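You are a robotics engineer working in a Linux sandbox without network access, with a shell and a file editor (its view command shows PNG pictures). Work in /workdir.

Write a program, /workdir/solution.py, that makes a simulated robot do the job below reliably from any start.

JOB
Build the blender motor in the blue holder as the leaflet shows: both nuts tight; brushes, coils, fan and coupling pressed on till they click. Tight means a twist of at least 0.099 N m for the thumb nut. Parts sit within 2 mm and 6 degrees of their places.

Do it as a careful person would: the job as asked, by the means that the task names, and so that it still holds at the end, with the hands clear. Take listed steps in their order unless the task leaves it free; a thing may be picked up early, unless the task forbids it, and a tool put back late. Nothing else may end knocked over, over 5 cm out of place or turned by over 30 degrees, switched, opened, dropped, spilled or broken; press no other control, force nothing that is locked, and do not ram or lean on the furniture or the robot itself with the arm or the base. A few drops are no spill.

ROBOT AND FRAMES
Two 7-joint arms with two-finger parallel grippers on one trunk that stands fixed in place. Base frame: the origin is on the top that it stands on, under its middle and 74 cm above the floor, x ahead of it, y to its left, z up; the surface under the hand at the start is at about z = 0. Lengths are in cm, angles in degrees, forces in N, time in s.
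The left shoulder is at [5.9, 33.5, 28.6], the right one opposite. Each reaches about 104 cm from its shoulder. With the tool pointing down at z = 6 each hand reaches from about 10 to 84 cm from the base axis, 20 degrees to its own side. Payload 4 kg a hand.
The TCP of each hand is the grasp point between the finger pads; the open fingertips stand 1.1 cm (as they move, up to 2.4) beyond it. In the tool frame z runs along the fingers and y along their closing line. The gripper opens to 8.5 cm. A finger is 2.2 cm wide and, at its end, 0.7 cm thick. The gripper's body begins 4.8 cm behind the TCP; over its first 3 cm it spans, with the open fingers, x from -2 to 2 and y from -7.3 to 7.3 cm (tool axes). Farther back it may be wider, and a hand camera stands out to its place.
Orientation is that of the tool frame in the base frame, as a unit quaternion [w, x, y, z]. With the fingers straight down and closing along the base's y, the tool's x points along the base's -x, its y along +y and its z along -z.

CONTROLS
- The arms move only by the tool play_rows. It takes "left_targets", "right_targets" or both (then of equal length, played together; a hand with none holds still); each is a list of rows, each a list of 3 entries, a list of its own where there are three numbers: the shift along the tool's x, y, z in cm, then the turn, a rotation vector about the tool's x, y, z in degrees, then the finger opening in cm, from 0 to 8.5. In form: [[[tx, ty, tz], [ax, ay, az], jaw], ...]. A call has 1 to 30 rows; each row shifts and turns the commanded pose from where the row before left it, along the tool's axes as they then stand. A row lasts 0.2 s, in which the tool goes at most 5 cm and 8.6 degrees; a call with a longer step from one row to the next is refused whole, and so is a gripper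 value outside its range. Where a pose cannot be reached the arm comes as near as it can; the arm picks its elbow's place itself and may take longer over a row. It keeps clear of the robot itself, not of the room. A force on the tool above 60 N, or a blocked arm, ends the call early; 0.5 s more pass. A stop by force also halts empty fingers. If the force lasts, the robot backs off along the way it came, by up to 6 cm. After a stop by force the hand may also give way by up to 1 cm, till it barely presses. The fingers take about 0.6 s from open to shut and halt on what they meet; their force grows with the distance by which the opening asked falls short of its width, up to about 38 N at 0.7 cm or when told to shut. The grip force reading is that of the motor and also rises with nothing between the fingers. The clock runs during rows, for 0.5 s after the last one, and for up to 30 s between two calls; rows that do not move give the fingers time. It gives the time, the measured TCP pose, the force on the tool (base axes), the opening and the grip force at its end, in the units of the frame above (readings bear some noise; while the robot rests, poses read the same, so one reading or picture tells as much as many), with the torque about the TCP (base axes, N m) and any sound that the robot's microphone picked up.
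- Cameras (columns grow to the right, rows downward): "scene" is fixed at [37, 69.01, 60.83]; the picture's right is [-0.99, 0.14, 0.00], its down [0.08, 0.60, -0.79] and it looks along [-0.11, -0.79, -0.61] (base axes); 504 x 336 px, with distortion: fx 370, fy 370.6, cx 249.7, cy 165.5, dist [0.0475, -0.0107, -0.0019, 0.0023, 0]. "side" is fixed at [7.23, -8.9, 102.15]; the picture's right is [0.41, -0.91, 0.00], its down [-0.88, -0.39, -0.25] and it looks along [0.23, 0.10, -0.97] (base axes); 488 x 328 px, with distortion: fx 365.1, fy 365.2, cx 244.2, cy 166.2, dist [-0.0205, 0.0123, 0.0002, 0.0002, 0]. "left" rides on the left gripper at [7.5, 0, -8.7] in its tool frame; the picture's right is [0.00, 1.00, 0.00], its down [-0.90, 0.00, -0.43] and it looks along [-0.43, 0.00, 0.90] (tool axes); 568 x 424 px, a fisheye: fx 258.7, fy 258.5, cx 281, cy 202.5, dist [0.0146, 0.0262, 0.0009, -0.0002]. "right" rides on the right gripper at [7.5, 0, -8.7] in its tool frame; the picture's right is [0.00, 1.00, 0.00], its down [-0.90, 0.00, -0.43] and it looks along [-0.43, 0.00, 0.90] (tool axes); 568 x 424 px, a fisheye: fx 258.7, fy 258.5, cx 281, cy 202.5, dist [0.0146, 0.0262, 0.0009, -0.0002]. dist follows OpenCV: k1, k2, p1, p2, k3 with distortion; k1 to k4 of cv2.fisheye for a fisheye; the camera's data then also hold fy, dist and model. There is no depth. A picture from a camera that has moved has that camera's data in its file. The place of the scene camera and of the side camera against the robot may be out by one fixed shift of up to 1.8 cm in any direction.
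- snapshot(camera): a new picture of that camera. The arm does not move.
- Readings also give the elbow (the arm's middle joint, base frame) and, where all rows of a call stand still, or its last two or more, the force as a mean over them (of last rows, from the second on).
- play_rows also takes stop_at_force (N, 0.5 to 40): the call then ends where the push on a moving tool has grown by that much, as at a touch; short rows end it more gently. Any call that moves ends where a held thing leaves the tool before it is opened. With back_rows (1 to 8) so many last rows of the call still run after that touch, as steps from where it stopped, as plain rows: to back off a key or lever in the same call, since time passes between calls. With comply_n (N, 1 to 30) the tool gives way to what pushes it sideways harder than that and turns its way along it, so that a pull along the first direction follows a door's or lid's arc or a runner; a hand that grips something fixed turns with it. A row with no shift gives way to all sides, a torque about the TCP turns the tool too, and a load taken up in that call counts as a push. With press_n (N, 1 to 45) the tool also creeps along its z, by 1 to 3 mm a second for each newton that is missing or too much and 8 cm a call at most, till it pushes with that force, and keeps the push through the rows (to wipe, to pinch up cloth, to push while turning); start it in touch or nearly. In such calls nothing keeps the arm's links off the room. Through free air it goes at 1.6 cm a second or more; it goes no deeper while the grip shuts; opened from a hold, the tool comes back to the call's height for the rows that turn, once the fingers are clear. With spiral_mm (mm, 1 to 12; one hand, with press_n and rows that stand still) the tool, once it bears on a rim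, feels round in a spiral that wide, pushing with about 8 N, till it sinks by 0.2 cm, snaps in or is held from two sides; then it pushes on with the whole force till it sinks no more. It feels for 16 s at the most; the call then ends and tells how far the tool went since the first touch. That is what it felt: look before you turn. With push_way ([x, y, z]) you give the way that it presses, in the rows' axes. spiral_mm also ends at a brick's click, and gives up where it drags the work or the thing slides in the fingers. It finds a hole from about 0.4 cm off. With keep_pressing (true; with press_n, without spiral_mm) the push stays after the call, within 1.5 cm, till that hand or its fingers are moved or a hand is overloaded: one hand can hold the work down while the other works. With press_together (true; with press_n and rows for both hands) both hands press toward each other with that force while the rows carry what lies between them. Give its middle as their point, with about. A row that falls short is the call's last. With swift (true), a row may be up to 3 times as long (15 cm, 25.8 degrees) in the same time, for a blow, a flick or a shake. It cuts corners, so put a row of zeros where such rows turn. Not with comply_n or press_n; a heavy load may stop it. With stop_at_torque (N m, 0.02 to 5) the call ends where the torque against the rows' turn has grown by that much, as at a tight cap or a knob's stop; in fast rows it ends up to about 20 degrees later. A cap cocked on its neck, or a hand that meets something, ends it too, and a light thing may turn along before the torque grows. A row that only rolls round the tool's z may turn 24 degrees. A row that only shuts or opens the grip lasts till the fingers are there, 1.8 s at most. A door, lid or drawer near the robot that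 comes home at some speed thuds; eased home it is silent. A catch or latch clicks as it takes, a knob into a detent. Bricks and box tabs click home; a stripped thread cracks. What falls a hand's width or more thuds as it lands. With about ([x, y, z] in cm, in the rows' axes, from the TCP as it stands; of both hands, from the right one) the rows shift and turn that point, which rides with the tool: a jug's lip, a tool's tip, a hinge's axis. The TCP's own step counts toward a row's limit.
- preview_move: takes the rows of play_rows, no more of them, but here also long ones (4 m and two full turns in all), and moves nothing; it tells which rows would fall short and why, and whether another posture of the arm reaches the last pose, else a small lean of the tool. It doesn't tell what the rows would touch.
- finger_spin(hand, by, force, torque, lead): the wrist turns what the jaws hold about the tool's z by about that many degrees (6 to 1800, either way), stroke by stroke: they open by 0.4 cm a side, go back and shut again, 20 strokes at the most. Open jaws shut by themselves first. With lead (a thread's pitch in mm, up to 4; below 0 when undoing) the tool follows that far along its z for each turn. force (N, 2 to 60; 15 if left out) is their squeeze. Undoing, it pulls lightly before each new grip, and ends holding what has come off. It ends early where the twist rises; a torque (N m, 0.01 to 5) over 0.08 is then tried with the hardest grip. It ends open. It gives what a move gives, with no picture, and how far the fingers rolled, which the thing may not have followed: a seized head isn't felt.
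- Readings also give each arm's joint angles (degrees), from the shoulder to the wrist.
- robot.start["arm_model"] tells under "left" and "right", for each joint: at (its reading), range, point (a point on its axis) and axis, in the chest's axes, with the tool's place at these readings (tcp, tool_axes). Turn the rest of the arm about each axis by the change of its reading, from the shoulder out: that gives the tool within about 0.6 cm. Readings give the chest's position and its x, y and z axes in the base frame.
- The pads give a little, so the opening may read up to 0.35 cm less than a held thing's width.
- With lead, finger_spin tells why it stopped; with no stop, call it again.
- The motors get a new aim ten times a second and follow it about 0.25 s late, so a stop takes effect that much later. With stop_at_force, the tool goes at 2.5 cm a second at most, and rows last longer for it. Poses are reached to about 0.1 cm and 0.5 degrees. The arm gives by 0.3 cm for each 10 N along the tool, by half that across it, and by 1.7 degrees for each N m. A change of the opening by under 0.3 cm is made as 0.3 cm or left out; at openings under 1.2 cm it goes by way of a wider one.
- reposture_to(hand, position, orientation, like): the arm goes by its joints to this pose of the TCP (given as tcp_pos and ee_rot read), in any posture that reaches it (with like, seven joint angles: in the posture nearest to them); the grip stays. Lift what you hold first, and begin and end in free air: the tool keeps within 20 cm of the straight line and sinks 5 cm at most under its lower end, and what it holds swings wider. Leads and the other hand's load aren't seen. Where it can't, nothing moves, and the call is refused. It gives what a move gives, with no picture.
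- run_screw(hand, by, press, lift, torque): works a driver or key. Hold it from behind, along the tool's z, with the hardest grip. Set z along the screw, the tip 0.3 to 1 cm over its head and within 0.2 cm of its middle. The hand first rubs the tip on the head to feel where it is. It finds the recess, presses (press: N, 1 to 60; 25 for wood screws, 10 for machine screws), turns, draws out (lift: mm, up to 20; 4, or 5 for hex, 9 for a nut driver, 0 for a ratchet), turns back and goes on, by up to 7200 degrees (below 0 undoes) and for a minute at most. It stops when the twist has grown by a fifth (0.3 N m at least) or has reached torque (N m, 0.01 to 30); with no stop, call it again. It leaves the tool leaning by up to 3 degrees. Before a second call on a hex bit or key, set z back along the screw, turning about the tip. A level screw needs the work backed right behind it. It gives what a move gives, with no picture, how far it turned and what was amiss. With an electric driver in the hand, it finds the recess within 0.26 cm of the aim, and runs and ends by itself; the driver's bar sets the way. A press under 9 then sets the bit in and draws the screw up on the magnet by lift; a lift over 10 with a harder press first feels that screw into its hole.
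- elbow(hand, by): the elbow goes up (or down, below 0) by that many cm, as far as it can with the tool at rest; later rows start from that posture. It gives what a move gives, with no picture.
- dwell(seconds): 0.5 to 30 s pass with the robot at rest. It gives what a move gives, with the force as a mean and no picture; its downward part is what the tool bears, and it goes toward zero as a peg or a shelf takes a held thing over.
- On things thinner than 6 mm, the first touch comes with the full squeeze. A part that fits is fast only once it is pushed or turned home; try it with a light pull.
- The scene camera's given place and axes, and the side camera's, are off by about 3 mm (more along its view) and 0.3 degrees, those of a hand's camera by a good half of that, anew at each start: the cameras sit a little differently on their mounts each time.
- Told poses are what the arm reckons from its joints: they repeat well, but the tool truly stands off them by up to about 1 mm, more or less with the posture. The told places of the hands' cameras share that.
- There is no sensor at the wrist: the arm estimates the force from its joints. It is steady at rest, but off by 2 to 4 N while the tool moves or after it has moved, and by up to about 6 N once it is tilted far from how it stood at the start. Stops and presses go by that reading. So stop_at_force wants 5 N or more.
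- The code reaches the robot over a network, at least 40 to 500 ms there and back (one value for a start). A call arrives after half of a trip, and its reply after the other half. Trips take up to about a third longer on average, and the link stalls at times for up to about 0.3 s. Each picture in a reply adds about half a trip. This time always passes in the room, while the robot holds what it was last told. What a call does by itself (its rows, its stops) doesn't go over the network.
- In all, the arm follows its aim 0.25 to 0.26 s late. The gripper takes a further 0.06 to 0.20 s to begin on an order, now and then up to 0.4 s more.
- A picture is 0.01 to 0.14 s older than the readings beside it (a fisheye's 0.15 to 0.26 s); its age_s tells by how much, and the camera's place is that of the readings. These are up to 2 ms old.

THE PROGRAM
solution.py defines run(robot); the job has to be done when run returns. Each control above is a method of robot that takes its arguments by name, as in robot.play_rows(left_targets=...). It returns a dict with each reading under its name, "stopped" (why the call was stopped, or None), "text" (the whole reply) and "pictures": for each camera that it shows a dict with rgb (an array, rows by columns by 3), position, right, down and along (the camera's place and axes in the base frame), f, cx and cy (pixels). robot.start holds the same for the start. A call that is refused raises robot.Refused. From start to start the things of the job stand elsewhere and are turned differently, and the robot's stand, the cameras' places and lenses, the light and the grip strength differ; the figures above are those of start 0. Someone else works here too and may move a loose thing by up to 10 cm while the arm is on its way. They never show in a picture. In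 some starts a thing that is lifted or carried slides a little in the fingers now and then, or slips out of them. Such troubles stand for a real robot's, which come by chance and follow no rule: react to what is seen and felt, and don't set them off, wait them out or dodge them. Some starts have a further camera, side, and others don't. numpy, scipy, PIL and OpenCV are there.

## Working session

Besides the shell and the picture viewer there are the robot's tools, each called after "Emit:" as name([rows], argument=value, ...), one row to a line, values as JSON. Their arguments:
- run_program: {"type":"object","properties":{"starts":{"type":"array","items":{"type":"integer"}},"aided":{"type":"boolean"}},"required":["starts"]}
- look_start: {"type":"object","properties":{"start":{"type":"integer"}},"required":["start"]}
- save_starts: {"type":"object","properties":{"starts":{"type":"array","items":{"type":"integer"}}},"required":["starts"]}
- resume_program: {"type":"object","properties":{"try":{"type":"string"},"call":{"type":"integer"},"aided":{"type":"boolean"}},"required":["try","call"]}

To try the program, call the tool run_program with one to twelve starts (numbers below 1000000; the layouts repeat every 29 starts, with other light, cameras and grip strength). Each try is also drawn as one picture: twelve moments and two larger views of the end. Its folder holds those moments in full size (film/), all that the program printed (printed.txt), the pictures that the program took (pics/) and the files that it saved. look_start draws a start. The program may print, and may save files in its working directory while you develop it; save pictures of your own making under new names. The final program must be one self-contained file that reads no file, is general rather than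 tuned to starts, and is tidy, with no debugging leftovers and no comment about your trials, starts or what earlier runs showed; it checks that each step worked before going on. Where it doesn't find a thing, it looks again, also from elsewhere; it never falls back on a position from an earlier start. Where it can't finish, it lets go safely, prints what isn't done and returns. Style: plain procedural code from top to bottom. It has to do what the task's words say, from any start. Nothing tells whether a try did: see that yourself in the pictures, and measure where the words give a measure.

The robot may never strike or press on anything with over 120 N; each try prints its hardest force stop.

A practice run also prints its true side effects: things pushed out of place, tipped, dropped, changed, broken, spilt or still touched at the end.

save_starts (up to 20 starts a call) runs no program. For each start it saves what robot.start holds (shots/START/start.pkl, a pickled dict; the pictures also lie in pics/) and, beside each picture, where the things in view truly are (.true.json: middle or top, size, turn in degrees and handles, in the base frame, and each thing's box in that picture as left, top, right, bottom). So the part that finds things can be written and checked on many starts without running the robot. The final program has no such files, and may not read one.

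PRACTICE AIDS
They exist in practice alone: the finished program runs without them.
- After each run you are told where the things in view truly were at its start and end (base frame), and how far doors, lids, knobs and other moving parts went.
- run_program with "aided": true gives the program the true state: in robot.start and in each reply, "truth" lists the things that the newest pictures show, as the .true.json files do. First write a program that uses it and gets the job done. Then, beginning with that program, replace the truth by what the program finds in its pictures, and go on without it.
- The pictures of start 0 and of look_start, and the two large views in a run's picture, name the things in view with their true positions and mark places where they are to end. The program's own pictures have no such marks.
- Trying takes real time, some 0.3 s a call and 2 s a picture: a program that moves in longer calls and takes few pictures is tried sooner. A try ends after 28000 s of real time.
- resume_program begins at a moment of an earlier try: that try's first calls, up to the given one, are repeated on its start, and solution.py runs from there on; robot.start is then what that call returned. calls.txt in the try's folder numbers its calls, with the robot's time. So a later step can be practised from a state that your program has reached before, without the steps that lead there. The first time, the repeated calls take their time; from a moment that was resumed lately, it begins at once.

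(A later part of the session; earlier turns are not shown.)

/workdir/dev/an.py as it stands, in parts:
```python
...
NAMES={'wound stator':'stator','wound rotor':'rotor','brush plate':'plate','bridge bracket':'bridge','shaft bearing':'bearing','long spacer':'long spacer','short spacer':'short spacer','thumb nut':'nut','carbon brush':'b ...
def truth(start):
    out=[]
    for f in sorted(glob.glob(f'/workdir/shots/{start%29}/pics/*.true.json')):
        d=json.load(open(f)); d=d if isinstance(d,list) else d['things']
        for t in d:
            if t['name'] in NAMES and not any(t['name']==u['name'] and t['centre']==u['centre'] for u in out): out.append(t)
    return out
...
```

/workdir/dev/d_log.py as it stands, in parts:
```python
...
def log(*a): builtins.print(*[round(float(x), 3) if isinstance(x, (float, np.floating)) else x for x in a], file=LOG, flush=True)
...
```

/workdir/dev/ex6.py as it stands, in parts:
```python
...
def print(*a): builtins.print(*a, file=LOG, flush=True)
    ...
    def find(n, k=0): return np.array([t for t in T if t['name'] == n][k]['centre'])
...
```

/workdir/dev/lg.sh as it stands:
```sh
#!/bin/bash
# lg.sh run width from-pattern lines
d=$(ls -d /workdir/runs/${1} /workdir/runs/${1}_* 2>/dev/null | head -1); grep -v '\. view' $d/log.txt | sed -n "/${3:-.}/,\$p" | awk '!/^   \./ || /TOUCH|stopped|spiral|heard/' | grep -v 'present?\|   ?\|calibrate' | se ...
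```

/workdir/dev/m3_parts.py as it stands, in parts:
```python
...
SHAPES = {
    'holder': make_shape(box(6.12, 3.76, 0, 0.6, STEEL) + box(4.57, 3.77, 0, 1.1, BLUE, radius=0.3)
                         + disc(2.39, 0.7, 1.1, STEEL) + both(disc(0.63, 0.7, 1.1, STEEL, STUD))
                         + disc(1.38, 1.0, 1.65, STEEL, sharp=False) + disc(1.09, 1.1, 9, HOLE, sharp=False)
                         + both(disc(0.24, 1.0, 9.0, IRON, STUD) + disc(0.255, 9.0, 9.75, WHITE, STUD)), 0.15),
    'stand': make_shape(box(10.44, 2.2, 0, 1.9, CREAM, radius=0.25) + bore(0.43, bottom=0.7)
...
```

View /tmp/v.png

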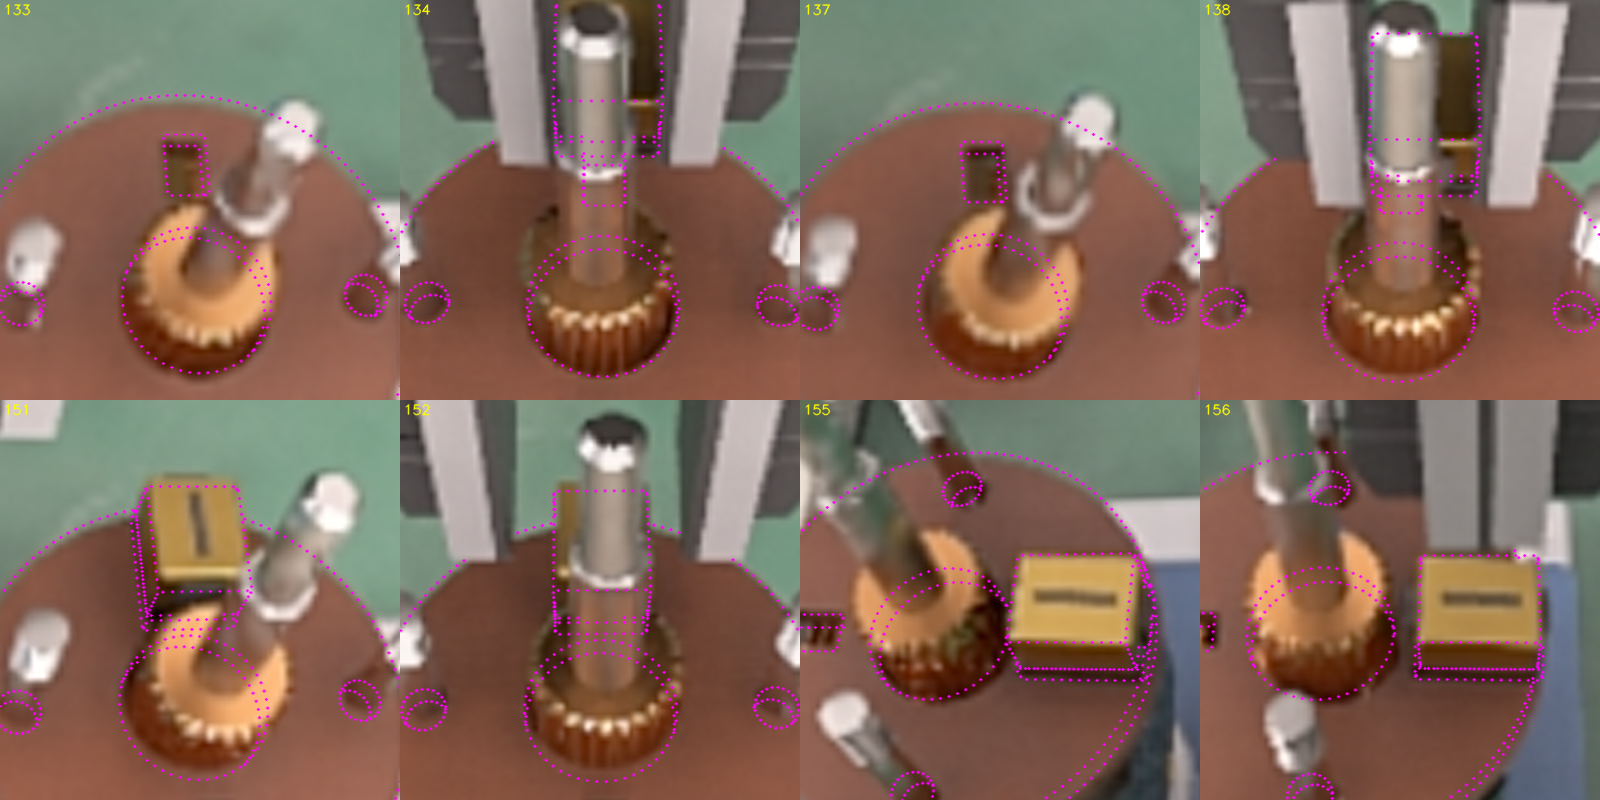

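```bash
cd /workdir/dev && for s in 0 2 7 13; do echo "== $s"; grep -v '\. view' ../runs/027_start$s/log.txt | sed -n '/step brush/,/step bridge/p' | grep -E "press_n|pressed|TROUBLE|^left|heard" | grep -v spiral | sed "s/'push_way': \[[^]]*\]//; s/play . 6//; s/  */ /g; s/the commanded.*//" | cut -c1-120 | head -32; done
```

```text
== 0
left [ 0. -0.04 -0.01] mouth 0.4
left [-0.03 -0.01 0.06] mouth 1.0
 . 535 t972 {'press_n': 10, } [26.83 0.02 9.52] F [-3. 0. 9.] w 1.21 38.2 
 . 536 t974 {'press_n': 15, } [26.85 -0. 9.47] F [-4. 2. 16.] w 1.21 38.1 
 . 537 t976 {'press_n': 20, } [26.87 -0.03 9.45] F [-4. 3. 20.] w 1.21 37.5 
 . 538 t978 {'press_n': 25, } [26.89 -0.03 9.4 ] F [-4. 4. 24.] w 1.21 37.7 heard: snap
pressed [ 0.02 -0.11 -0.28] True
left [-0.04 0.04 -0.01] mouth 0.4
left [0.01 0. 0.01] mouth 1.0
 . 618 t1106 {'press_n': 10, } [23.08 -0.03 9.5 ] F [-2. 2. 10.] w 1.21 37.3 
 . 619 t1108 {'press_n': 15, } [23.07 -0.01 9.44] F [-3. 3. 15.] w 1.21 37.8 
 . 620 t1110 {'press_n': 20, } [23.07 -0.02 9.42] F [-3. 4. 20.] w 1.21 38.3 
 . 621 t1112 {'press_n': 25, } [23.07 -0.03 9.36] F [-4. 6. 24.] w 1.21 37.7 heard: snap
pressed [-0.02 -0.08 -0.27] True
== 2
left [ 0.02 -0.01 0.05] mouth 0.4
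left [ 0.03 -0.03 0.29] mouth 0.4
left [ 0. -0.04 0.32] mouth 0.4
left [-0.04 0.03 0.3 ] mouth 0.4
left [ 0.02 -0.01 0.3 ] mouth 0.4
left [0.01 0.05 0.28] mouth 0.4
left [-0.01 -0.02 0.28] mouth 0.4
left [-0.01 0.03 0.27] mouth 0.4
TROUBLE the brush did not go in
left [-0.05 -0.03 0.31] mouth 0.4
left [-0.07 -0.01 0.31] mouth 0.4
left [ 0.01 -0.05 0.32] mouth 0.4
left [-0.05 -0.02 0.33] mouth 0.4
left [-0.03 0.06 0.35] mouth 0.4
left [-0.02 0.05 0.24] mouth 0.4
left [-0.04 -0.06 0.19] mouth 0.4
TROUBLE the brush did not go in
left [-0.04 -0.02 0.14] mouth 0.4
TROUBLE the brush is not where it was
left [-0.07 -0.04 0.03] mouth 0.4
TROUBLE the left hand found no way
TROUBLE there is no room for the brush
TROUBLE there is no room for the brush
TROUBLE there is no room for the brush
TROUBLE there is no room for the brush
TROUBLE there is no room for the brush
TROUBLE there is no room for the brush
TROUBLE there is no room for the brush
TROUBLE there is no room for the brush
TROUBLE there is no room for the brush
== 7
left [-0.01 0.02 0.01] mouth 0.4
left [ 0.01 -0. 0.1 ] mouth 1.0
 . 523 t1016 {'press_n': 10, } [45.13 8.02 9.74] F [2. 1. 9.] w 1.2 39.6 
 . 524 t1018 {'press_n': 15, } [45.13 7.95 9.72] F [ 2. 2. 16.] w 1.2 39.7 
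 . 525 t1020 {'press_n': 20, } [45.22 7.88 9.7 ] F [-1. 2. 20.] w 1.2 39.9 
 . 526 t1022 {'press_n': 25, } [45.27 7.79 9.67] F [-2. 1. 24.] w 1.2 39.6 
 . 527 t1024 {'press_n': 30, } [45.31 7.72 9.55] F [-3. 2. 32.] w 1.2 39.8 
pressed [ 0.22 -0.37 -0.14] False
 . 547 t1054 {'press_n': 10, } [45.27 8.42 11.35] F [ 1. -0. 10.] w 0.0 32.2 
 . 548 t1056 {'press_n': 20, } [45.41 8.34 11.35] F [ 1. 1. 18.] w 0.0 31.9 
 . 549 t1058 {'press_n': 28, } [45.48 8.24 11.35] F [-1. 2. 29.] w 0.0 32.0 
 . 550 t1060 {'press_n': 35, } [45.55 8.2 11.31] F [-2. 2. 36.] w 0.0 31.9 
 . 551 t1062 {'press_n': 42, } [45.58 8.16 11.3 ] F [-3. 4. 42.] w 0.0 31.8 
TROUBLE the left hand found no way
TROUBLE the left hand found no way
TROUBLE the left hand found no way
TROUBLE the left hand found no way
TROUBLE the left hand found no way
TROUBLE the left hand found no way
TROUBLE the left hand found no way
TROUBLE the left hand found no way
TROUBLE the left hand found no way
TROUBLE the left hand found no way
TROUBLE the left hand found no way
TROUBLE the left hand found no way
== 13
left [-0.03 0.02 -0.08] mouth 0.4
left [ 0.08 -0.02 1.19] mouth 1.0
left [ 0.08 -0.02 1.2 ] mouth 1.0
left [-0.09 -0.02 1.21] mouth 1.0
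left [ 0.02 -0.04 1.21] mouth 1.0
left [ 0.05 -0.07 1.23] mouth 1.0
left [-0.01 0.03 1.22] mouth 1.0
left [0.03 0.03 1.19] mouth 1.0
TROUBLE the brush did not go in
left [-0. -0.01 -0.02] mouth 0.4
left [-0. 0. 1.12] mouth 1.0
left [0.1 0.01 1.14] mouth 1.0
left [-0. 0.01 -0.08] mouth 1.0
 . 687 t1262 {'press_n': 10, } [55.06 11.84 9.44] F [-4. 3. 9.] w 1.2 43.8 
 . 688 t1264 {'press_n': 15, } [55.08 11.85 9.42] F [-6. 3. 14.] w 1.2 44.0 
 . 689 t1265 {'press_n': 20, } [55.1 11.85 9.41] F [-8. 4. 20.] w 1.2 43.4 
 . 690 t1267 {'press_n': 25, } [55.11 11.86 9.4 ] F [-10. 5. 25.] w 1.2 43.9 
 . 691 t1269 {'press_n': 30, } [55.08 11.85 9.37] F [-12. 6. 30.] w 1.2 44.0 
pressed [ 0.11 0.21 -0.27] False
 . 711 t1298 {'press_n': 10, } [55.3 11.88 11.12] F [-2. 0. 10.] w 0.0 35.4 
 . 712 t1300 {'press_n': 20, } [55.43 11.84 11.09] F [-5. 2. 21.] w 0.0 34.7 
 . 713 t1302 {'press_n': 28, } [55.53 11.79 11.07] F [-6. 2. 29.] w 0.0 35.6 
 . 714 t1304 {'press_n': 35, } [55.58 11.76 11.06] F [-8. 4. 35.] w 0.0 34.8 
 . 715 t1306 {'press_n': 42, } [55.64 11.7 11.04] F [-8. 5. 42.] w 0.0 35.3 
TROUBLE the fingers met something over the brush
 . 757 t1372 {'press_n': 10, } [55.23 11.93 11.1 ] F [-0. 2. 9.] w 0.0 35.3 
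 . 758 t1374 {'press_n': 20, } [55.41 11.83 11.08] F [-1. 3. 20.] w 0.0 35.4 
 . 759 t1376 {'press_n': 28, } [55.51 11.82 11.04] F [-3. 4. 29.] w 0.0 35.6 
 . 760 t1378 {'press_n': 35, } [55.58 11.78 11.05] F [-5. 5. 35.] w 0.0 34.9 
 . 761 t1379 {'press_n': 42, } [55.68 11.77 11.03] F [-7. 5. 43.] w 0.0 35.4 
TROUBLE the fingers met something over the brush
 . 803 t1445 {'press_n': 10, } [55.19 11.9 11.11] F [-3. 1. 10.] w 0.0 34.7 
```

```bash
cd /workdir && ls; ls start0/pics | head; ls runs/027_start13 | head -20; ls /tmp/*.png | head -30
```

```text
__pycache__
dev
pics
runs
shots
solution.py
start0
000_left.json
000_left.png
000_right.json
000_right.png
000_scene.json
000_scene.png
000_side.json
000_side.png
calls.txt
film
film.png
inspect.pkl
log.txt
pics
printed.txt
solution.py
views.pkl
world111.pkl
world134.pkl
world208.pkl
world243.pkl
world277.pkl
world312.pkl
world347.pkl
world382.pkl
world421.pkl
world456.pkl
world495.pkl
/tmp/a.png
/tmp/b.png
/tmp/leaf0.png
/tmp/leaf1.png
/tmp/leaf2.png
/tmp/side0.png
/tmp/side1.png
/tmp/side2.png
/tmp/v.png
/tmp/v1.png
```

```bash
cd /workdir/dev && grep -E "^   \. (52[0-9]|53[0-3]|54[5-9]|55[0-4]) " ../runs/027_start7/log.txt | sed "s/'push_way': \[[^]]*\]//; s/  */ /g" | cut -c1-260; grep -E "^(truth|fit|grip)" ../runs/027_start7/log.txt | tail -12 | cut -c1-150; grep -E "^ *52[3-5]" ../runs/027_start7/calls.txt | cut -c1-300
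```

```text
 . 521 t1013 play l 2 [45.17 8.06 10.91] F [1. 2. 0.] w 1.2 39.6 
 . 522 t1014 play l 4 {'stop_at_force': 5} [45.13 8.05 9.79] F [2. 0. 5.] w 1.2 39.7 
 . 523 t1016 play l 6 {'press_n': 10, } [45.13 8.02 9.74] F [2. 1. 9.] w 1.2 39.6 
 . 524 t1018 play l 6 {'press_n': 15, } [45.13 7.95 9.72] F [ 2. 2. 16.] w 1.2 39.7 
 . 525 t1020 play l 6 {'press_n': 20, } [45.22 7.88 9.7 ] F [-1. 2. 20.] w 1.2 39.9 
 . 526 t1022 play l 6 {'press_n': 25, } [45.27 7.79 9.67] F [-2. 1. 24.] w 1.2 39.6 
 . 527 t1024 play l 6 {'press_n': 30, } [45.31 7.72 9.55] F [-3. 2. 32.] w 1.2 39.8 
 . 528 t1026 play l 2 [45.21 7.8 9.67] F [2. 1. 1.] w 1.95 0.1 
 . 529 t1028 play l 4 [45.1 8.04 11.91] F [2. 0. 1.] w 1.95 0.1 
 . 530 t1029 play l 3 [45.09 8.03 14.9 ] F [2. 0. 0.] w 1.95 0.1 
 . 531 t1031 play l 3 [41.1 8.1 14.94] F [3. 1. 1.] w 1.95 0.1 
 . 533 t1032 play l 3 [45.07 8.1 14.86] F [ 1. -0. -0.] w 1.95 0.1 
 . 546 t1052 play l 3 {'stop_at_force': 6} [45.18 8.43 11.35] F [1. 0. 6.] w 0.0 32.1 
 . 547 t1054 play l 6 {'press_n': 10, } [45.27 8.42 11.35] F [ 1. -0. 10.] w 0.0 32.2 
 . 548 t1056 play l 6 {'press_n': 20, } [45.41 8.34 11.35] F [ 1. 1. 18.] w 0.0 31.9 
 . 549 t1058 play l 6 {'press_n': 28, } [45.48 8.24 11.35] F [-1. 2. 29.] w 0.0 32.0 
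 . 550 t1060 play l 6 {'press_n': 35, } [45.55 8.2 11.31] F [-2. 2. 36.] w 0.0 31.9 
 . 551 t1062 play l 6 {'press_n': 42, } [45.58 8.16 11.3 ] F [-3. 4. 42.] w 0.0 31.8 
 . 552 t1064 play l 4 [45.1 8.48 13. ] F [1. 1. 0.] w 0.0 32.4 
 . 553 t1065 play l 3 [45.11 4.5 12.95] F [2. 0. 0.] w 0.0 31.8 
fit brush [108, 109] [45.05 22.11 -0.1 ] moved [0.02 0.1  0.04] [-0.   -0.   -0.61] q 0.655
fit brush [108, 109, 110] [45.03 22.1  -0.08] moved [-0.02 -0.01  0.02] [0.   0.   0.26] q 0.59
grip brush 111 moved [-0.03 -0.   -0.01] q 0.516 | wide [-0.06 -0.04 -0.02] [-0.05 -1.67  0.  ] q 0.727 | true [ 0.09  0.02 -0.12] 1
grip brush 113 moved [-0.03 -0.   -0.01] q 0.502 | wide [-0.08 -0.04  0.03] [-0.05 -2.68 -0.  ] q 0.678 | true [ 0.17  0.03 -0.17] 1
fit holder [112, 113] [45.1   9.97  0.07] moved [ 0.08 -0.11  0.03] [0.04 0.12 0.24] q 0.682
truth carbon brush off [-0.04 -0.13  0.14] tilt 1 yaw 180.0 z [6.9, 8.5]
truth carbon brush off [-0.04 -0.17  0.28] tilt 5 yaw 180.0 z [6.7, 8.4]
fit brush [114, 115] [45.26  8.11  6.74] moved [ 0.13 -0.02  0.06] [ 0.    0.   -1.27] q 0.457
truth carbon brush off [-0.06 -0.51  0.17] tilt 6 yaw 180.0 z [6.8, 8.6]
fit brush [116, 117] [45.13  8.5   6.82] moved [-0.13  0.4   0.09] [-0. -0.  0.] q 0.412
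fit brush [118, 119] [45.06  8.56  6.83] moved [-0.07  0.05  0.01] [-0.01 -0.    2.39] q 0.414
truth carbon brush off [ 0.04 -0.96  0.08] tilt 6 yaw 180.0 z [6.8, 8.6]
523 1016.2 s play_rows
524 1018.2 s play_rows
525 1020.2 s play_rows
```

View /tmp/leaf1.png

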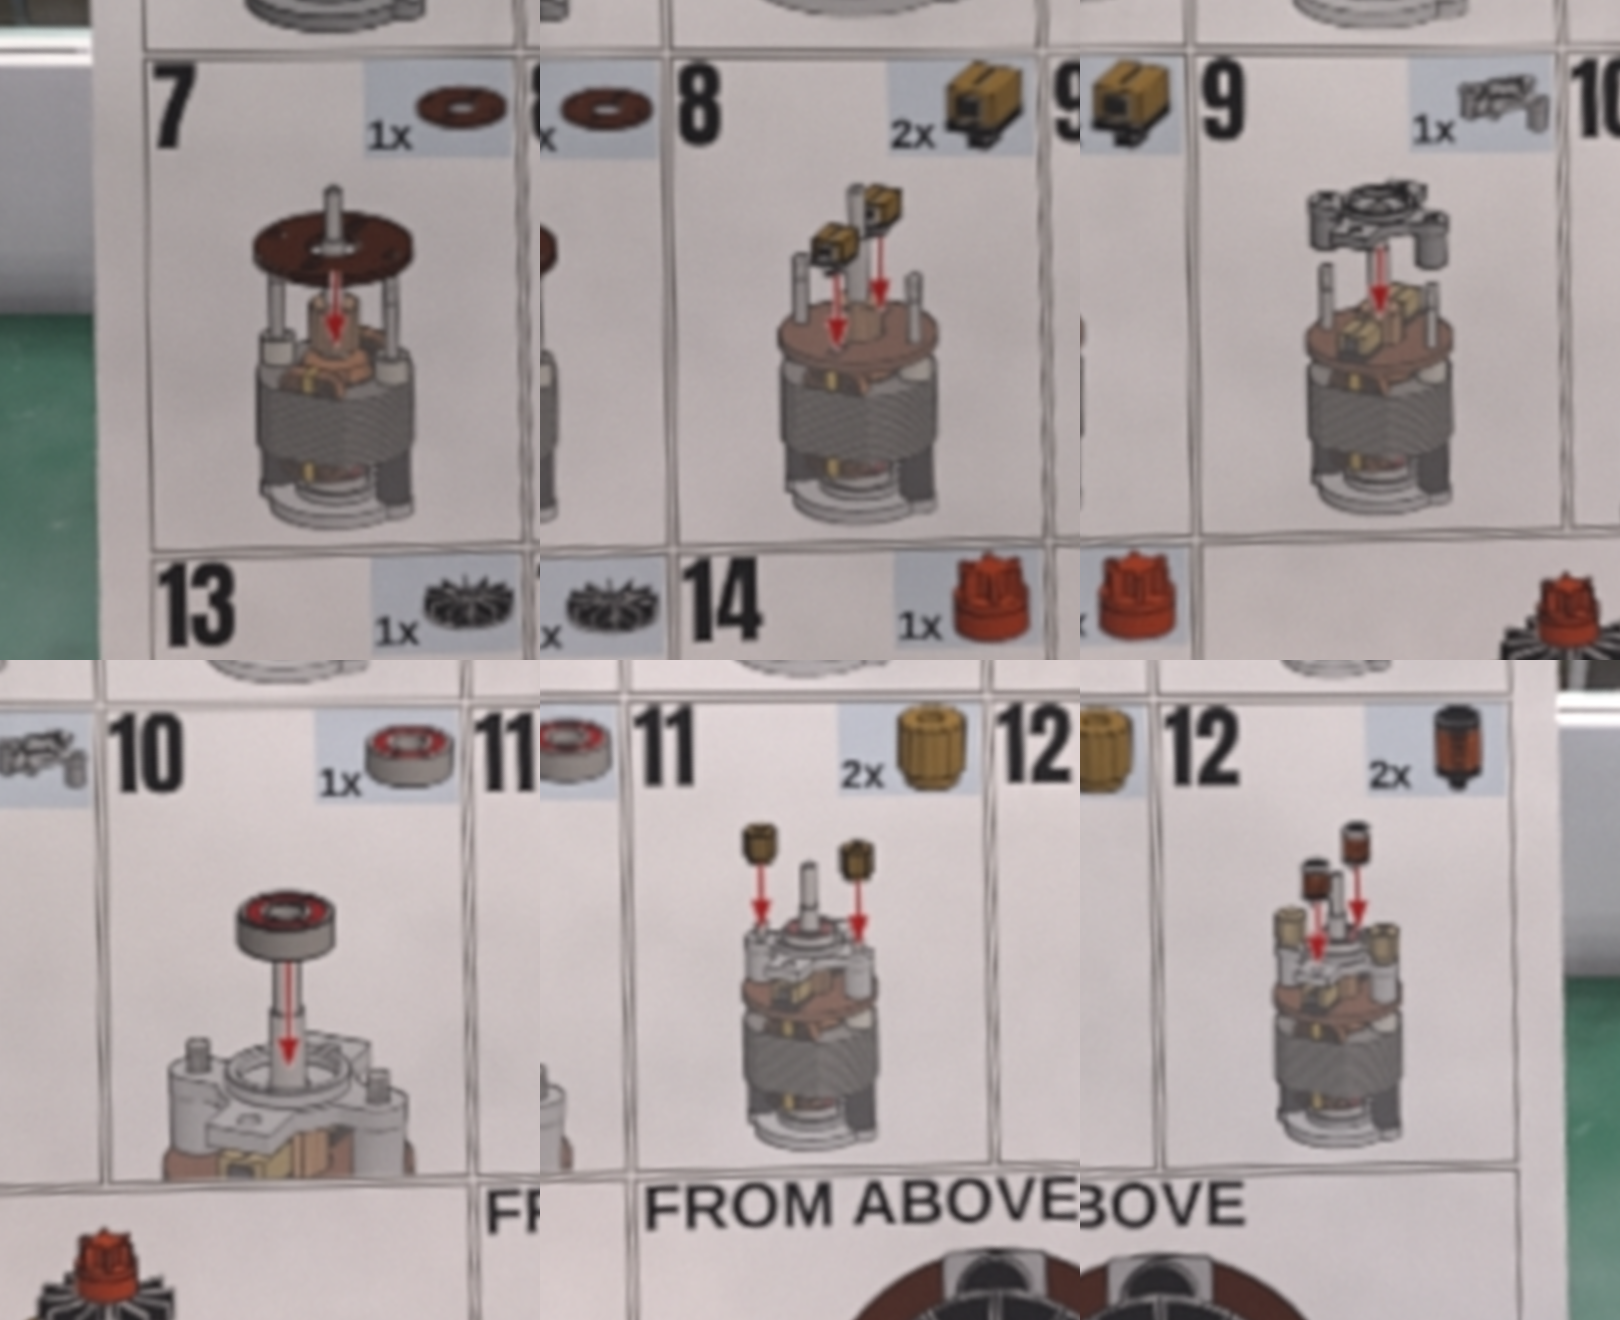

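```bash
cd /workdir/dev && cat > r2.py <<'EOF'
import re,glob,sys,numpy as np
np.set_printoptions(precision=2,suppress=True)
for d in sorted(glob.glob('/workdir/runs/%s*'%sys.argv[1])):
    out=[];z=None;hand='?';new=False
    for l in open(d+'/log.txt'):
        if l.startswith('plan') and "('" in l: hand=l.split("('")[1][0]
        m=re.match(r'fit (.*?) \[\d+, \d+, \d+\] \[(.*?)\]',l)
        if m: z=float(m[2].split()[2]); new=True
        m=re.match(r'grip (.*?) \d+ .*true \[(.*?)\] (\d+)',l)
        if m and new:
            new=False; e=np.array(m[2].split(),float)
            out.append('%s:%s z%.2f (%+.2f %+.2f %+.2f)'%(hand,m[1][:7],z,*e))
    print(d.split('/')[-1]); 
    for i in range(0,min(len(out),16),4): print('   ','  '.join('%-36s'%o for o in out[i:i+4]))
EOF
python3 r2.py 027; grep -h calibrate ../runs/027_start{7,13}/log.txt
```

```text
027_start0
    l:bearing z0.47 (+0.06 -0.07 +0.01)   l:long sp z0.42 (+0.06 -0.10 -0.03)   l:long sp z1.19 (+0.03 -0.02 +0.09)   l:long sp z0.35 (+0.06 +0.02 -0.11) 
    r:stator z0.44 (+0.01 +0.07 +0.03)    l:short s z0.43 (+0.05 +0.01 +0.03)   l:short s z5.84 (+0.02 +0.04 +0.10)   l:short s z0.36 (+0.00 -0.03 -0.01) 
    r:rotor z0.58 (-0.04 -0.06 -0.14)     r:plate z1.16 (-0.05 -0.01 +0.09)     l:brush z1.70 (+0.17 -0.02 +0.07)     l:brush z-0.07 (+0.08 -0.01 -0.05)  
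    r:brush z0.62 (-0.02 +0.02 +0.01)     l:brush z-0.03 (+0.11 -0.05 -0.08)    r:bridge z0.44 (+0.05 -0.04 +0.08)    l:bearing z0.47 (+0.00 -0.05 +0.10) 
027_start1
    r:bearing z0.43 (-0.04 -0.08 +0.03)   l:bearing z0.10 (-0.04 -0.02 +0.08)   r:long sp z0.50 (-0.02 +0.07 +0.09)   l:long sp z1.23 (-0.14 -0.04 +0.14) 
027_start11
    r:bearing z0.53 (-0.07 -0.06 +0.08)   r:long sp z0.37 (+0.10 +0.01 -0.01)   r:long sp z0.53 (-0.11 -0.01 +0.10)   l:stator z0.43 (-0.00 +0.07 -0.03)  
    r:short s z0.41 (+0.08 -0.13 -0.02)   r:short s z0.43 (+0.02 -0.07 +0.00)   l:rotor z0.63 (-0.07 +0.00 -0.04)     l:plate z1.17 (-0.02 -0.11 +0.06)   
    r:brush z-0.09 (+0.07 +0.01 -0.06)    r:brush z0.61 (+0.04 -0.08 +0.02)     r:brush z0.01 (+0.04 -0.01 -0.00)     r:bridge z0.43 (+0.05 +0.07 +0.04)  
    r:bearing z0.58 (-0.03 +0.06 +0.14)   r:nut z0.39 (+0.04 -0.05 -0.02)       r:nut z0.43 (+0.05 -0.02 +0.01)       r:coil z0.66 (+0.21 +0.03 -0.52)    
027_start13
    l:bearing z0.48 (-0.00 +0.05 +0.08)   r:long sp z0.62 (-0.11 +0.01 +0.23)   l:long sp z0.49 (-0.04 +0.00 +0.07)   l:long sp z1.29 (-0.12 -0.03 +0.24) 
    l:long sp z0.59 (-0.02 -0.02 +0.05)   l:long sp z0.09 (-0.06 +0.11 +0.08)   l:long sp z1.42 (-0.17 +0.05 +0.24)   l:stator z0.46 (-0.04 +0.02 +0.06)  
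    r:short s z0.46 (-0.03 +0.05 +0.08)   r:short s z0.55 (-0.02 -0.06 +0.12)   l:rotor z0.75 (-0.16 +0.03 +0.04)     l:plate z1.11 (-0.01 -0.00 -0.01)   
    r:brush z1.23 (+0.03 +0.01 -0.06)     l:brush z-0.10 (+0.03 +0.03 -0.11)    l:brush z-0.09 (+0.05 -0.02 -0.05)  
027_start2
    r:bearing z0.54 (-0.03 -0.02 +0.13)   r:long sp z0.52 (-0.02 -0.03 +0.14)   r:long sp z0.47 (+0.05 +0.09 +0.10)   l:stator z0.39 (+0.06 -0.05 +0.03)  
    r:short s z0.31 (+0.08 +0.02 -0.03)   r:short s z0.48 (-0.00 -0.00 +0.05)   l:rotor z0.53 (+0.05 +0.03 -0.16)     l:plate z1.13 (-0.01 -0.06 +0.08)   
    l:brush z0.62 (-0.00 +0.01 +0.02)     l:brush z0.60 (+0.09 +0.06 +0.06)     r:brush z0.61 (+0.00 +0.04 -0.01)     l:brush z0.05 (-0.07 +0.01 +0.26)   
027_start3
    r:bearing z0.49 (+0.09 -0.04 +0.01)   r:long sp z0.44 (+0.10 -0.07 +0.04)   r:long sp z0.48 (+0.02 -0.04 +0.12)   r:long sp z1.19 (+0.09 -0.11 +0.10) 
    l:stator z0.48 (-0.01 +0.07 +0.09)  
027_start5
    r:bearing z0.50 (+0.01 -0.07 +0.07)   r:bearing z0.50 (+0.01 +0.04 +0.12)   r:long sp z0.54 (-0.11 +0.01 +0.15)   l:long sp z1.27 (-0.13 +0.05 +0.23) 
    r:long sp z0.51 (-0.11 -0.01 +0.11)   l:long sp z1.33 (-0.17 +0.05 +0.23)   l:stator z0.46 (-0.07 +0.01 +0.07)    r:short s z0.47 (-0.09 -0.02 +0.07) 
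    r:short s z0.49 (-0.08 -0.00 +0.12)   r:rotor z0.75 (-0.12 +0.01 +0.10)     l:plate z1.14 (-0.04 -0.02 +0.06)     l:brush z1.05 (-0.04 -0.01 +0.05)   
    l:brush z0.56 (+0.10 -0.10 -0.02)   
027_start7
    r:bearing z0.49 (+0.04 -0.02 +0.01)   r:long sp z0.45 (-0.01 -0.02 +0.07)   r:long sp z1.33 (-0.08 -0.02 +0.15)   r:long sp z0.46 (+0.03 +0.00 +0.05) 
    l:long sp z1.29 (-0.02 -0.00 +0.25)   l:stator z0.49 (-0.03 +0.12 +0.02)    r:short s z0.45 (+0.03 +0.01 +0.08)   r:short s z0.41 (+0.03 +0.07 -0.02) 
    l:rotor z0.61 (+0.01 +0.07 -0.10)     l:plate z1.20 (-0.01 -0.01 +0.13)     r:brush z0.60 (+0.03 -0.06 -0.03)     l:brush z-0.08 (+0.09 +0.02 -0.12)  
calibrate left [-0.    0.02 -0.23] 0.82
calibrate left [-0.    0.02 -0.23] 0.818
calibrate left [-0.01  0.02 -0.23] 0.834
calibrate left [-0.    0.02 -0.23] 0.831
calibrate right [-0.08  0.06  0.24] 0.774
calibrate right [-0.08  0.06  0.24] 0.775
calibrate right [-0.08  0.06  0.24] 0.757
calibrate right [-0.08  0.06  0.24] 0.789
calibrate left [-0.16  0.16 -0.14] 0.798
calibrate left [-0.16  0.16 -0.14] 0.811
calibrate left [-0.16  0.16 -0.14] 0.83
calibrate left [-0.16  0.16 -0.14] 0.85
calibrate right [-0.2   0.01 -0.11] 0.744
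calibrate right [-0.19  0.01 -0.11] 0.765
calibrate right [-0.2   0.01 -0.1 ] 0.758
calibrate right [-0.2   0.01 -0.1 ] 0.787
```

```bash
cd /workdir/dev && cat > r3.py <<'EOF'
import re,glob,sys,numpy as np
np.set_printoptions(precision=2,suppress=True)
for d in sorted(glob.glob('/workdir/runs/%s*'%sys.argv[1])):
    last=None
    for l in open(d+'/log.txt'):
        if l.startswith('plan'): last=None
        m=re.match(r'grip (.*?) (\d+) moved \[(.*?)\].*true \[(.*?)\] (\d+)',l)
        if m:
            e=np.array(m[4].split(),float); mv=np.array(m[3].split(),float)
            if last is not None and np.linalg.norm(e-last)>0.16: print(d.split('/')[-1],m[1],m[2],'change',e-last,'tilt',m[5],l[l.find('q'):l.find('| true')])
            last=e-mv
EOF
python3 r3.py 027; python3 r3.py 025; ./lg.sh 027_start2 150 'step brush' 45 | tail -36
```

```text
027_start0 coil 195 change [-0.02 -0.16  0.03] tilt 1 q 0.417 | wide [ 0.04  0.01 -0.2 ] [ 0.01 -3.49  0.01] q 0.397 
027_start11 brush 99 change [ 0.    0.26 -0.11] tilt 1 q 0.669 | wide [-0.14 -0.02  0.18] [ 0.01 -0.66 -0.02] q 0.75 
027_start2 stator 53 change [-0.08  0.01  0.18] tilt 1 q 0.531 | wide [-0.07 -0.    0.21] [-0.03  1.41  0.01] q 0.768 
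027_start2 rotor 79 change [ 0.03 -0.03  0.37] tilt 1 q 0.53 | wide [ 0.12 -0.    0.34] [ 0.11  1.84 -0.01] q 0.588 
027_start2 brush 107 change [ 0.19 -0.02  0.16] tilt 1 q 0.428 | wide [0.17 0.   0.2 ] [-0.01 -0.62  0.02] q 0.643 
027_start2 brush 119 change [-0.22  0.   -0.07] tilt 17 q 0.426 | wide [-0.3   0.   -0.19] [ 0.02  2.81 -0.02] q 0.463 
027_start5 rotor 100 change [ 0.02 -0.07  0.3 ] tilt 0 q 0.448 | wide [0.01 0.   0.3 ] [0.02 0.22 0.  ] q 0.497 
025_start1 coil 238 change [ 0.02 -0.21  0.08] tilt 1 q 0.295 | wide [-0.02 -0.02 -0.14] [-0.01 -7.41 -0.01] q 0.478 
025_start11 coil 194 change [-0.03 -0.02  0.16] tilt 0 q 0.467 | wide [-0.05 -0.    0.05] [-0.   -1.16  0.  ] q 0.511 
025_start11 coil 210 change [ 0.03  0.05 -0.17] tilt 0 q 0.424 | wide [ 0.    0.   -0.15] [ 0.   -4.53  0.  ] q 0.532 
left [0.02 -0.01 0.05] mouth 0.4
truth carbon brush off [0.08 0.01 0.02] tilt 90 yaw 81.0 z [0.1, 1.3]
fit brush [100, 101] [57.04 25.76 0.65] moved [0.02 -0.02 -0.04] [-0.06 0 -0.] q 0.716
truth carbon brush off [0.06 0.03 -0.05] tilt 90 yaw 90.0 z [0.0, 1.2]
=== step brush 1 call 490
plan brush ('left', [12.9 , 1. , -38. , 0.45, 0.56, 0.9]), 'to', [48., 19., 0.]), [0., 0., 1.]))
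fit brush [102, 103] [57.05 25.7 0.61] moved [0.01 -0.07 -0.04] [0.3 0 0.] q 0.686
fit brush [102, 103, 104] [57.04 25.71 0.6] moved [-0.01 0.01 -0.01] [0.06 0 0.] q 0.664
grip brush 105 moved [0 0 -0.] q 0.695 | wide [-0.01 -0.01 0.02] [-0.01 0.59 0.02] q 0.699 | true [0.09 0.06 0.06] 90
grip brush 107 moved [-0.04 0 -0.01] q 0.428 | wide [0.17 0 0.2] [-0.01 -0.62 0.02] q 0.643 | true [0.28 0.04 0.22] 1
settle [0.02 -0.06 -0.03]
 . 518 t932 play l 3 {'stop_at_force': 5} [49.58 19.84 2.86] F [-1. -1. -0.] w 1.68 37.2 3 : TOUCH; 
truth carbon brush off [0.07 0.04 -0.32] tilt 0 yaw 30.0 z [0.0, 1.6]
left [0.03 -0.03 0.29] mouth 0.4
grip brush 109 moved [-0.01 0 -0.] q 0.406 | wide [0.21 0 0.22] [0.01 -0.66 0.] q 0.62 | true [0.27 0.01 0.21] 1
settle [0.03 -0.06 0.02]
 . 526 t938 play l 3 {'stop_at_force': 5} [49.56 19.83 2.89] F [-1. 1. -0.] w 1.68 36.8 3 : TOUCH; 
truth carbon brush off [0 0.04 -0.35] tilt 0 yaw 30.0 z [0.0, 1.6]
left [0 -0.04 0.32] mouth 0.4
 . 527 t956 play l 6 {'press_n': 8, , 'spiral_mm': 3} [49.22 19.64 2.86] F [4. -2. 5.] w 1.68 36.4 the left tool went since the first touch: [-0.31, -
 . 528 t957 play l 2 {'stop_at_force': 5} [49.19 19.69 2.86] F [0 0 -1.] w 1.68 36.4 2 : TOUCH; 
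truth carbon brush off [0.07 0 -0.33] tilt 1 yaw 30.0 z [0.0, 1.6]
left [-0.04 0.03 0.3] mouth 0.4
 . 529 t974 play l 6 {'press_n': 8, , 'spiral_mm': 3} [49.49 19.42 2.86] F [1. 4. 5.] w 1.68 36.9 the left tool went since the first touch: [0.27, -0.
 . 530 t975 play l 2 {'stop_at_force': 5} [49.5 19.44 2.85] F [-1. 0 -1.] w 1.68 36.6 2 : TOUCH; 
truth carbon brush off [0.07 0.04 -0.33] tilt 1 yaw 29.0 z [0.0, 1.6]
left [0.02 -0.01 0.3] mouth 0.4
grip brush 111 moved [-0.02 0 -0.] q 0.366 | wide [0.16 0 0.26] [0.02 -2.02 0.01] q 0.639 | true [0.19 0.03 0.23] 1
settle [0.03 0.05 -0.]
 . 538 t982 play l 3 {'stop_at_force': 5} [49.49 19.5 2.83] F [-1. 0 -1.] w 1.68 37.1 3 : TOUCH; 
truth carbon brush off [0.08 -0.02 -0.31] tilt 1 yaw 29.0 z [0.0, 1.6]
left [0.01 0.05 0.28] mouth 0.4
 . 539 t999 play l 6 {'press_n': 8, , 'spiral_mm': 3} [49.77 19.33 2.83] F [-1. 6. 6.] w 1.68 36.7 the left tool went since the first touch: [0.25, -0
 . 540 t1000 play l 2 {'stop_at_force': 5} [49.75 19.35 2.83] F [-2. 0 1.] w 1.68 36.8 2 : TOUCH; 
truth carbon brush off [0.03 0.02 -0.31] tilt 1 yaw 29.0 z [0.0, 1.6]
left [-0.01 -0.02 0.28] mouth 0.4
```

```bash
cd /workdir/dev && python3 - <<'EOF'
exec(open('an.py').read())
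import collections
D=collections.defaultdict(list)
for s in range(29):
    for t in truth(s): D[t['name']].append(t['centre'][2])
for k,v in D.items():
    if 'brush'!=k[-5:] and 'coil' not in k: print(k,len(v),min(v),max(v), SHAPES[NAMES[k]]['middle'][2])
    else: print(k, sorted(collections.Counter(np.round(v,2).tolist()).items()), SHAPES[NAMES[k]]['middle'][2])
print(truth(1)[0])
EOF
grep -h -A8 "^spin" ../runs/027_start0/log.txt | grep '^spin\|^stroke' | cut -c1-260 | sed -n '1,3p;7,12p'; grep '^stroke' ../runs/027_start0/log.txt | head -32 | tail -9
```

```text
wound stator 29 2.5 2.5 2.0999999046325684
wound rotor 29 6.7 6.7 6.0
brush plate 29 1.3 1.3 0.20000000298023224
bridge bracket 29 1.6 1.6 1.149999976158142
shaft bearing 58 0.8 0.8 0.375
long spacer 58 1.4 1.4 1.0
short spacer 58 0.9 0.9 0.5
thumb nut 58 1.1 1.1 0.699999988079071
carbon brush [(0.6, 44), (0.8, 3), (1.0, 6), (1.2, 3), (1.8, 1), (2.1, 1)] 0.7900000214576721
choke coil [(0.6, 40), (1.0, 17), (1.4, 1)] 1.0549999615177512
{'name': 'wound stator', 'centre': [85.0, 11.4, 2.5], 'size': [5.6, 4.8, 4.2], 'yaw': 162.0, 'tilt': 0, 'foot_top_z': [0.4, 4.6], 'box': [195, 306, 223, 332]}
spin  0.00 (93.0, 9.3) [ 0.24  0.45 69.94] [-0.02  0.03 -0.02] clock: 1425.6 | fingers rolled: 70.0 | strokes: 2
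spin -0.18 (18.0, 9.2) [-0.16 -0.17 70.05] [ 0.06  0.1  -0.01] clock: 1435.9 | fingers rolled: 70.0 | strokes: 2
spin  0.10 (-52.0, 9.2) [ 0.37  0.13 69.94] [-0.14 -0.06 -0.01] clock: 1446.2 | fingers rolled: 70.0 | strokes: 2
spin -0.11 (178.0, 9.0) [-0.   -0.    0.87] [ 0.08  0.01 -0.01] clock: 1662.0 | fingers rolled: 2.0 | strokes: 2 | stopped: the twist at the wrist rose to the torque asked for
spin -0.20 (148.0, 9.3) [ 0.07 -0.27 70.1 ] [-0.07 -0.04 -0.04] clock: 1834.3 | fingers rolled: 70.0 | strokes: 2
spin -0.13 (78.0, 9.2) [ 0.07 -0.16 70.  ] [ 0.   -0.03 -0.02] clock: 1844.9 | fingers rolled: 70.0 | strokes: 2
spin -0.16 (14.0, 9.2) [-0.14 -0.34 70.04] [-0.01 -0.02 -0.04] clock: 1855.4 | fingers rolled: 70.0 | strokes: 2
stroke 13 -0.07 (14.0, 9.2) -0.07 (14.0, 9.2) -0.18 (-67.0, 9.2) -0.19 (-67.0, 9.2) -0.15 (-67.0, 9.2)
spin -0.12 (-123.0, 9.0) [0.39 0.06 4.2 ] [-0.05 -0.04 -0.02] clock: 2062.2 | fingers rolled: 1.0 | strokes: 2 | stopped: the twist at the wrist rose to the torque asked for
stroke 26  0.05 (-40.0, 9.0)  0.04 (-40.0, 9.0)  0.14 (-126.0, 9.0)  0.13 (-126.0, 9.0)  0.14 (-127.0, 9.0)
stroke 27  0.13 (-127.0, 9.0)  0.06 (-127.0, 9.0)  0.27 (-170.0, 9.0)  0.21 (-170.0, 9.0)  0.12 (-170.0, 9.0)
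stroke 28 -0.03 (-170.0, 9.0)  0.04 (-170.0, 9.0)  0.02 (-178.0, 9.0)  0.00 (-178.0, 9.0)  0.01 (-178.0, 9.0)
stroke 29  0.04 (-178.0, 9.0)  0.07 (-178.0, 9.0) -0.12 (-180.0, 9.0) -0.09 (-179.0, 9.0) -0.01 (-179.0, 9.0)
stroke 30  0.03 (-179.0, 9.0)  0.06 (-179.0, 9.0)  0.08 (179.0, 9.0)  0.08 (180.0, 9.0)  0.13 (180.0, 9.0)
stroke 31  0.00 (180.0, 9.0)  0.08 (180.0, 9.0) -0.05 (179.0, 9.0) -0.03 (179.0, 9.0) -0.03 (179.0, 9.0)
stroke 32  0.07 (179.0, 9.0) -0.04 (179.0, 9.0) -0.05 (179.0, 9.0) -0.04 (179.0, 9.0)  0.07 (179.0, 9.0)
stroke 33  0.09 (179.0, 9.0)  0.10 (179.0, 9.0) -0.06 (178.0, 9.0) -0.05 (178.0, 9.0) -0.03 (179.0, 9.0)
stroke 34 -0.04 (179.0, 9.0) -0.04 (178.0, 9.0)  0.06 (178.0, 9.0)  0.09 (178.0, 9.0)  0.13 (178.0, 9.0)
```

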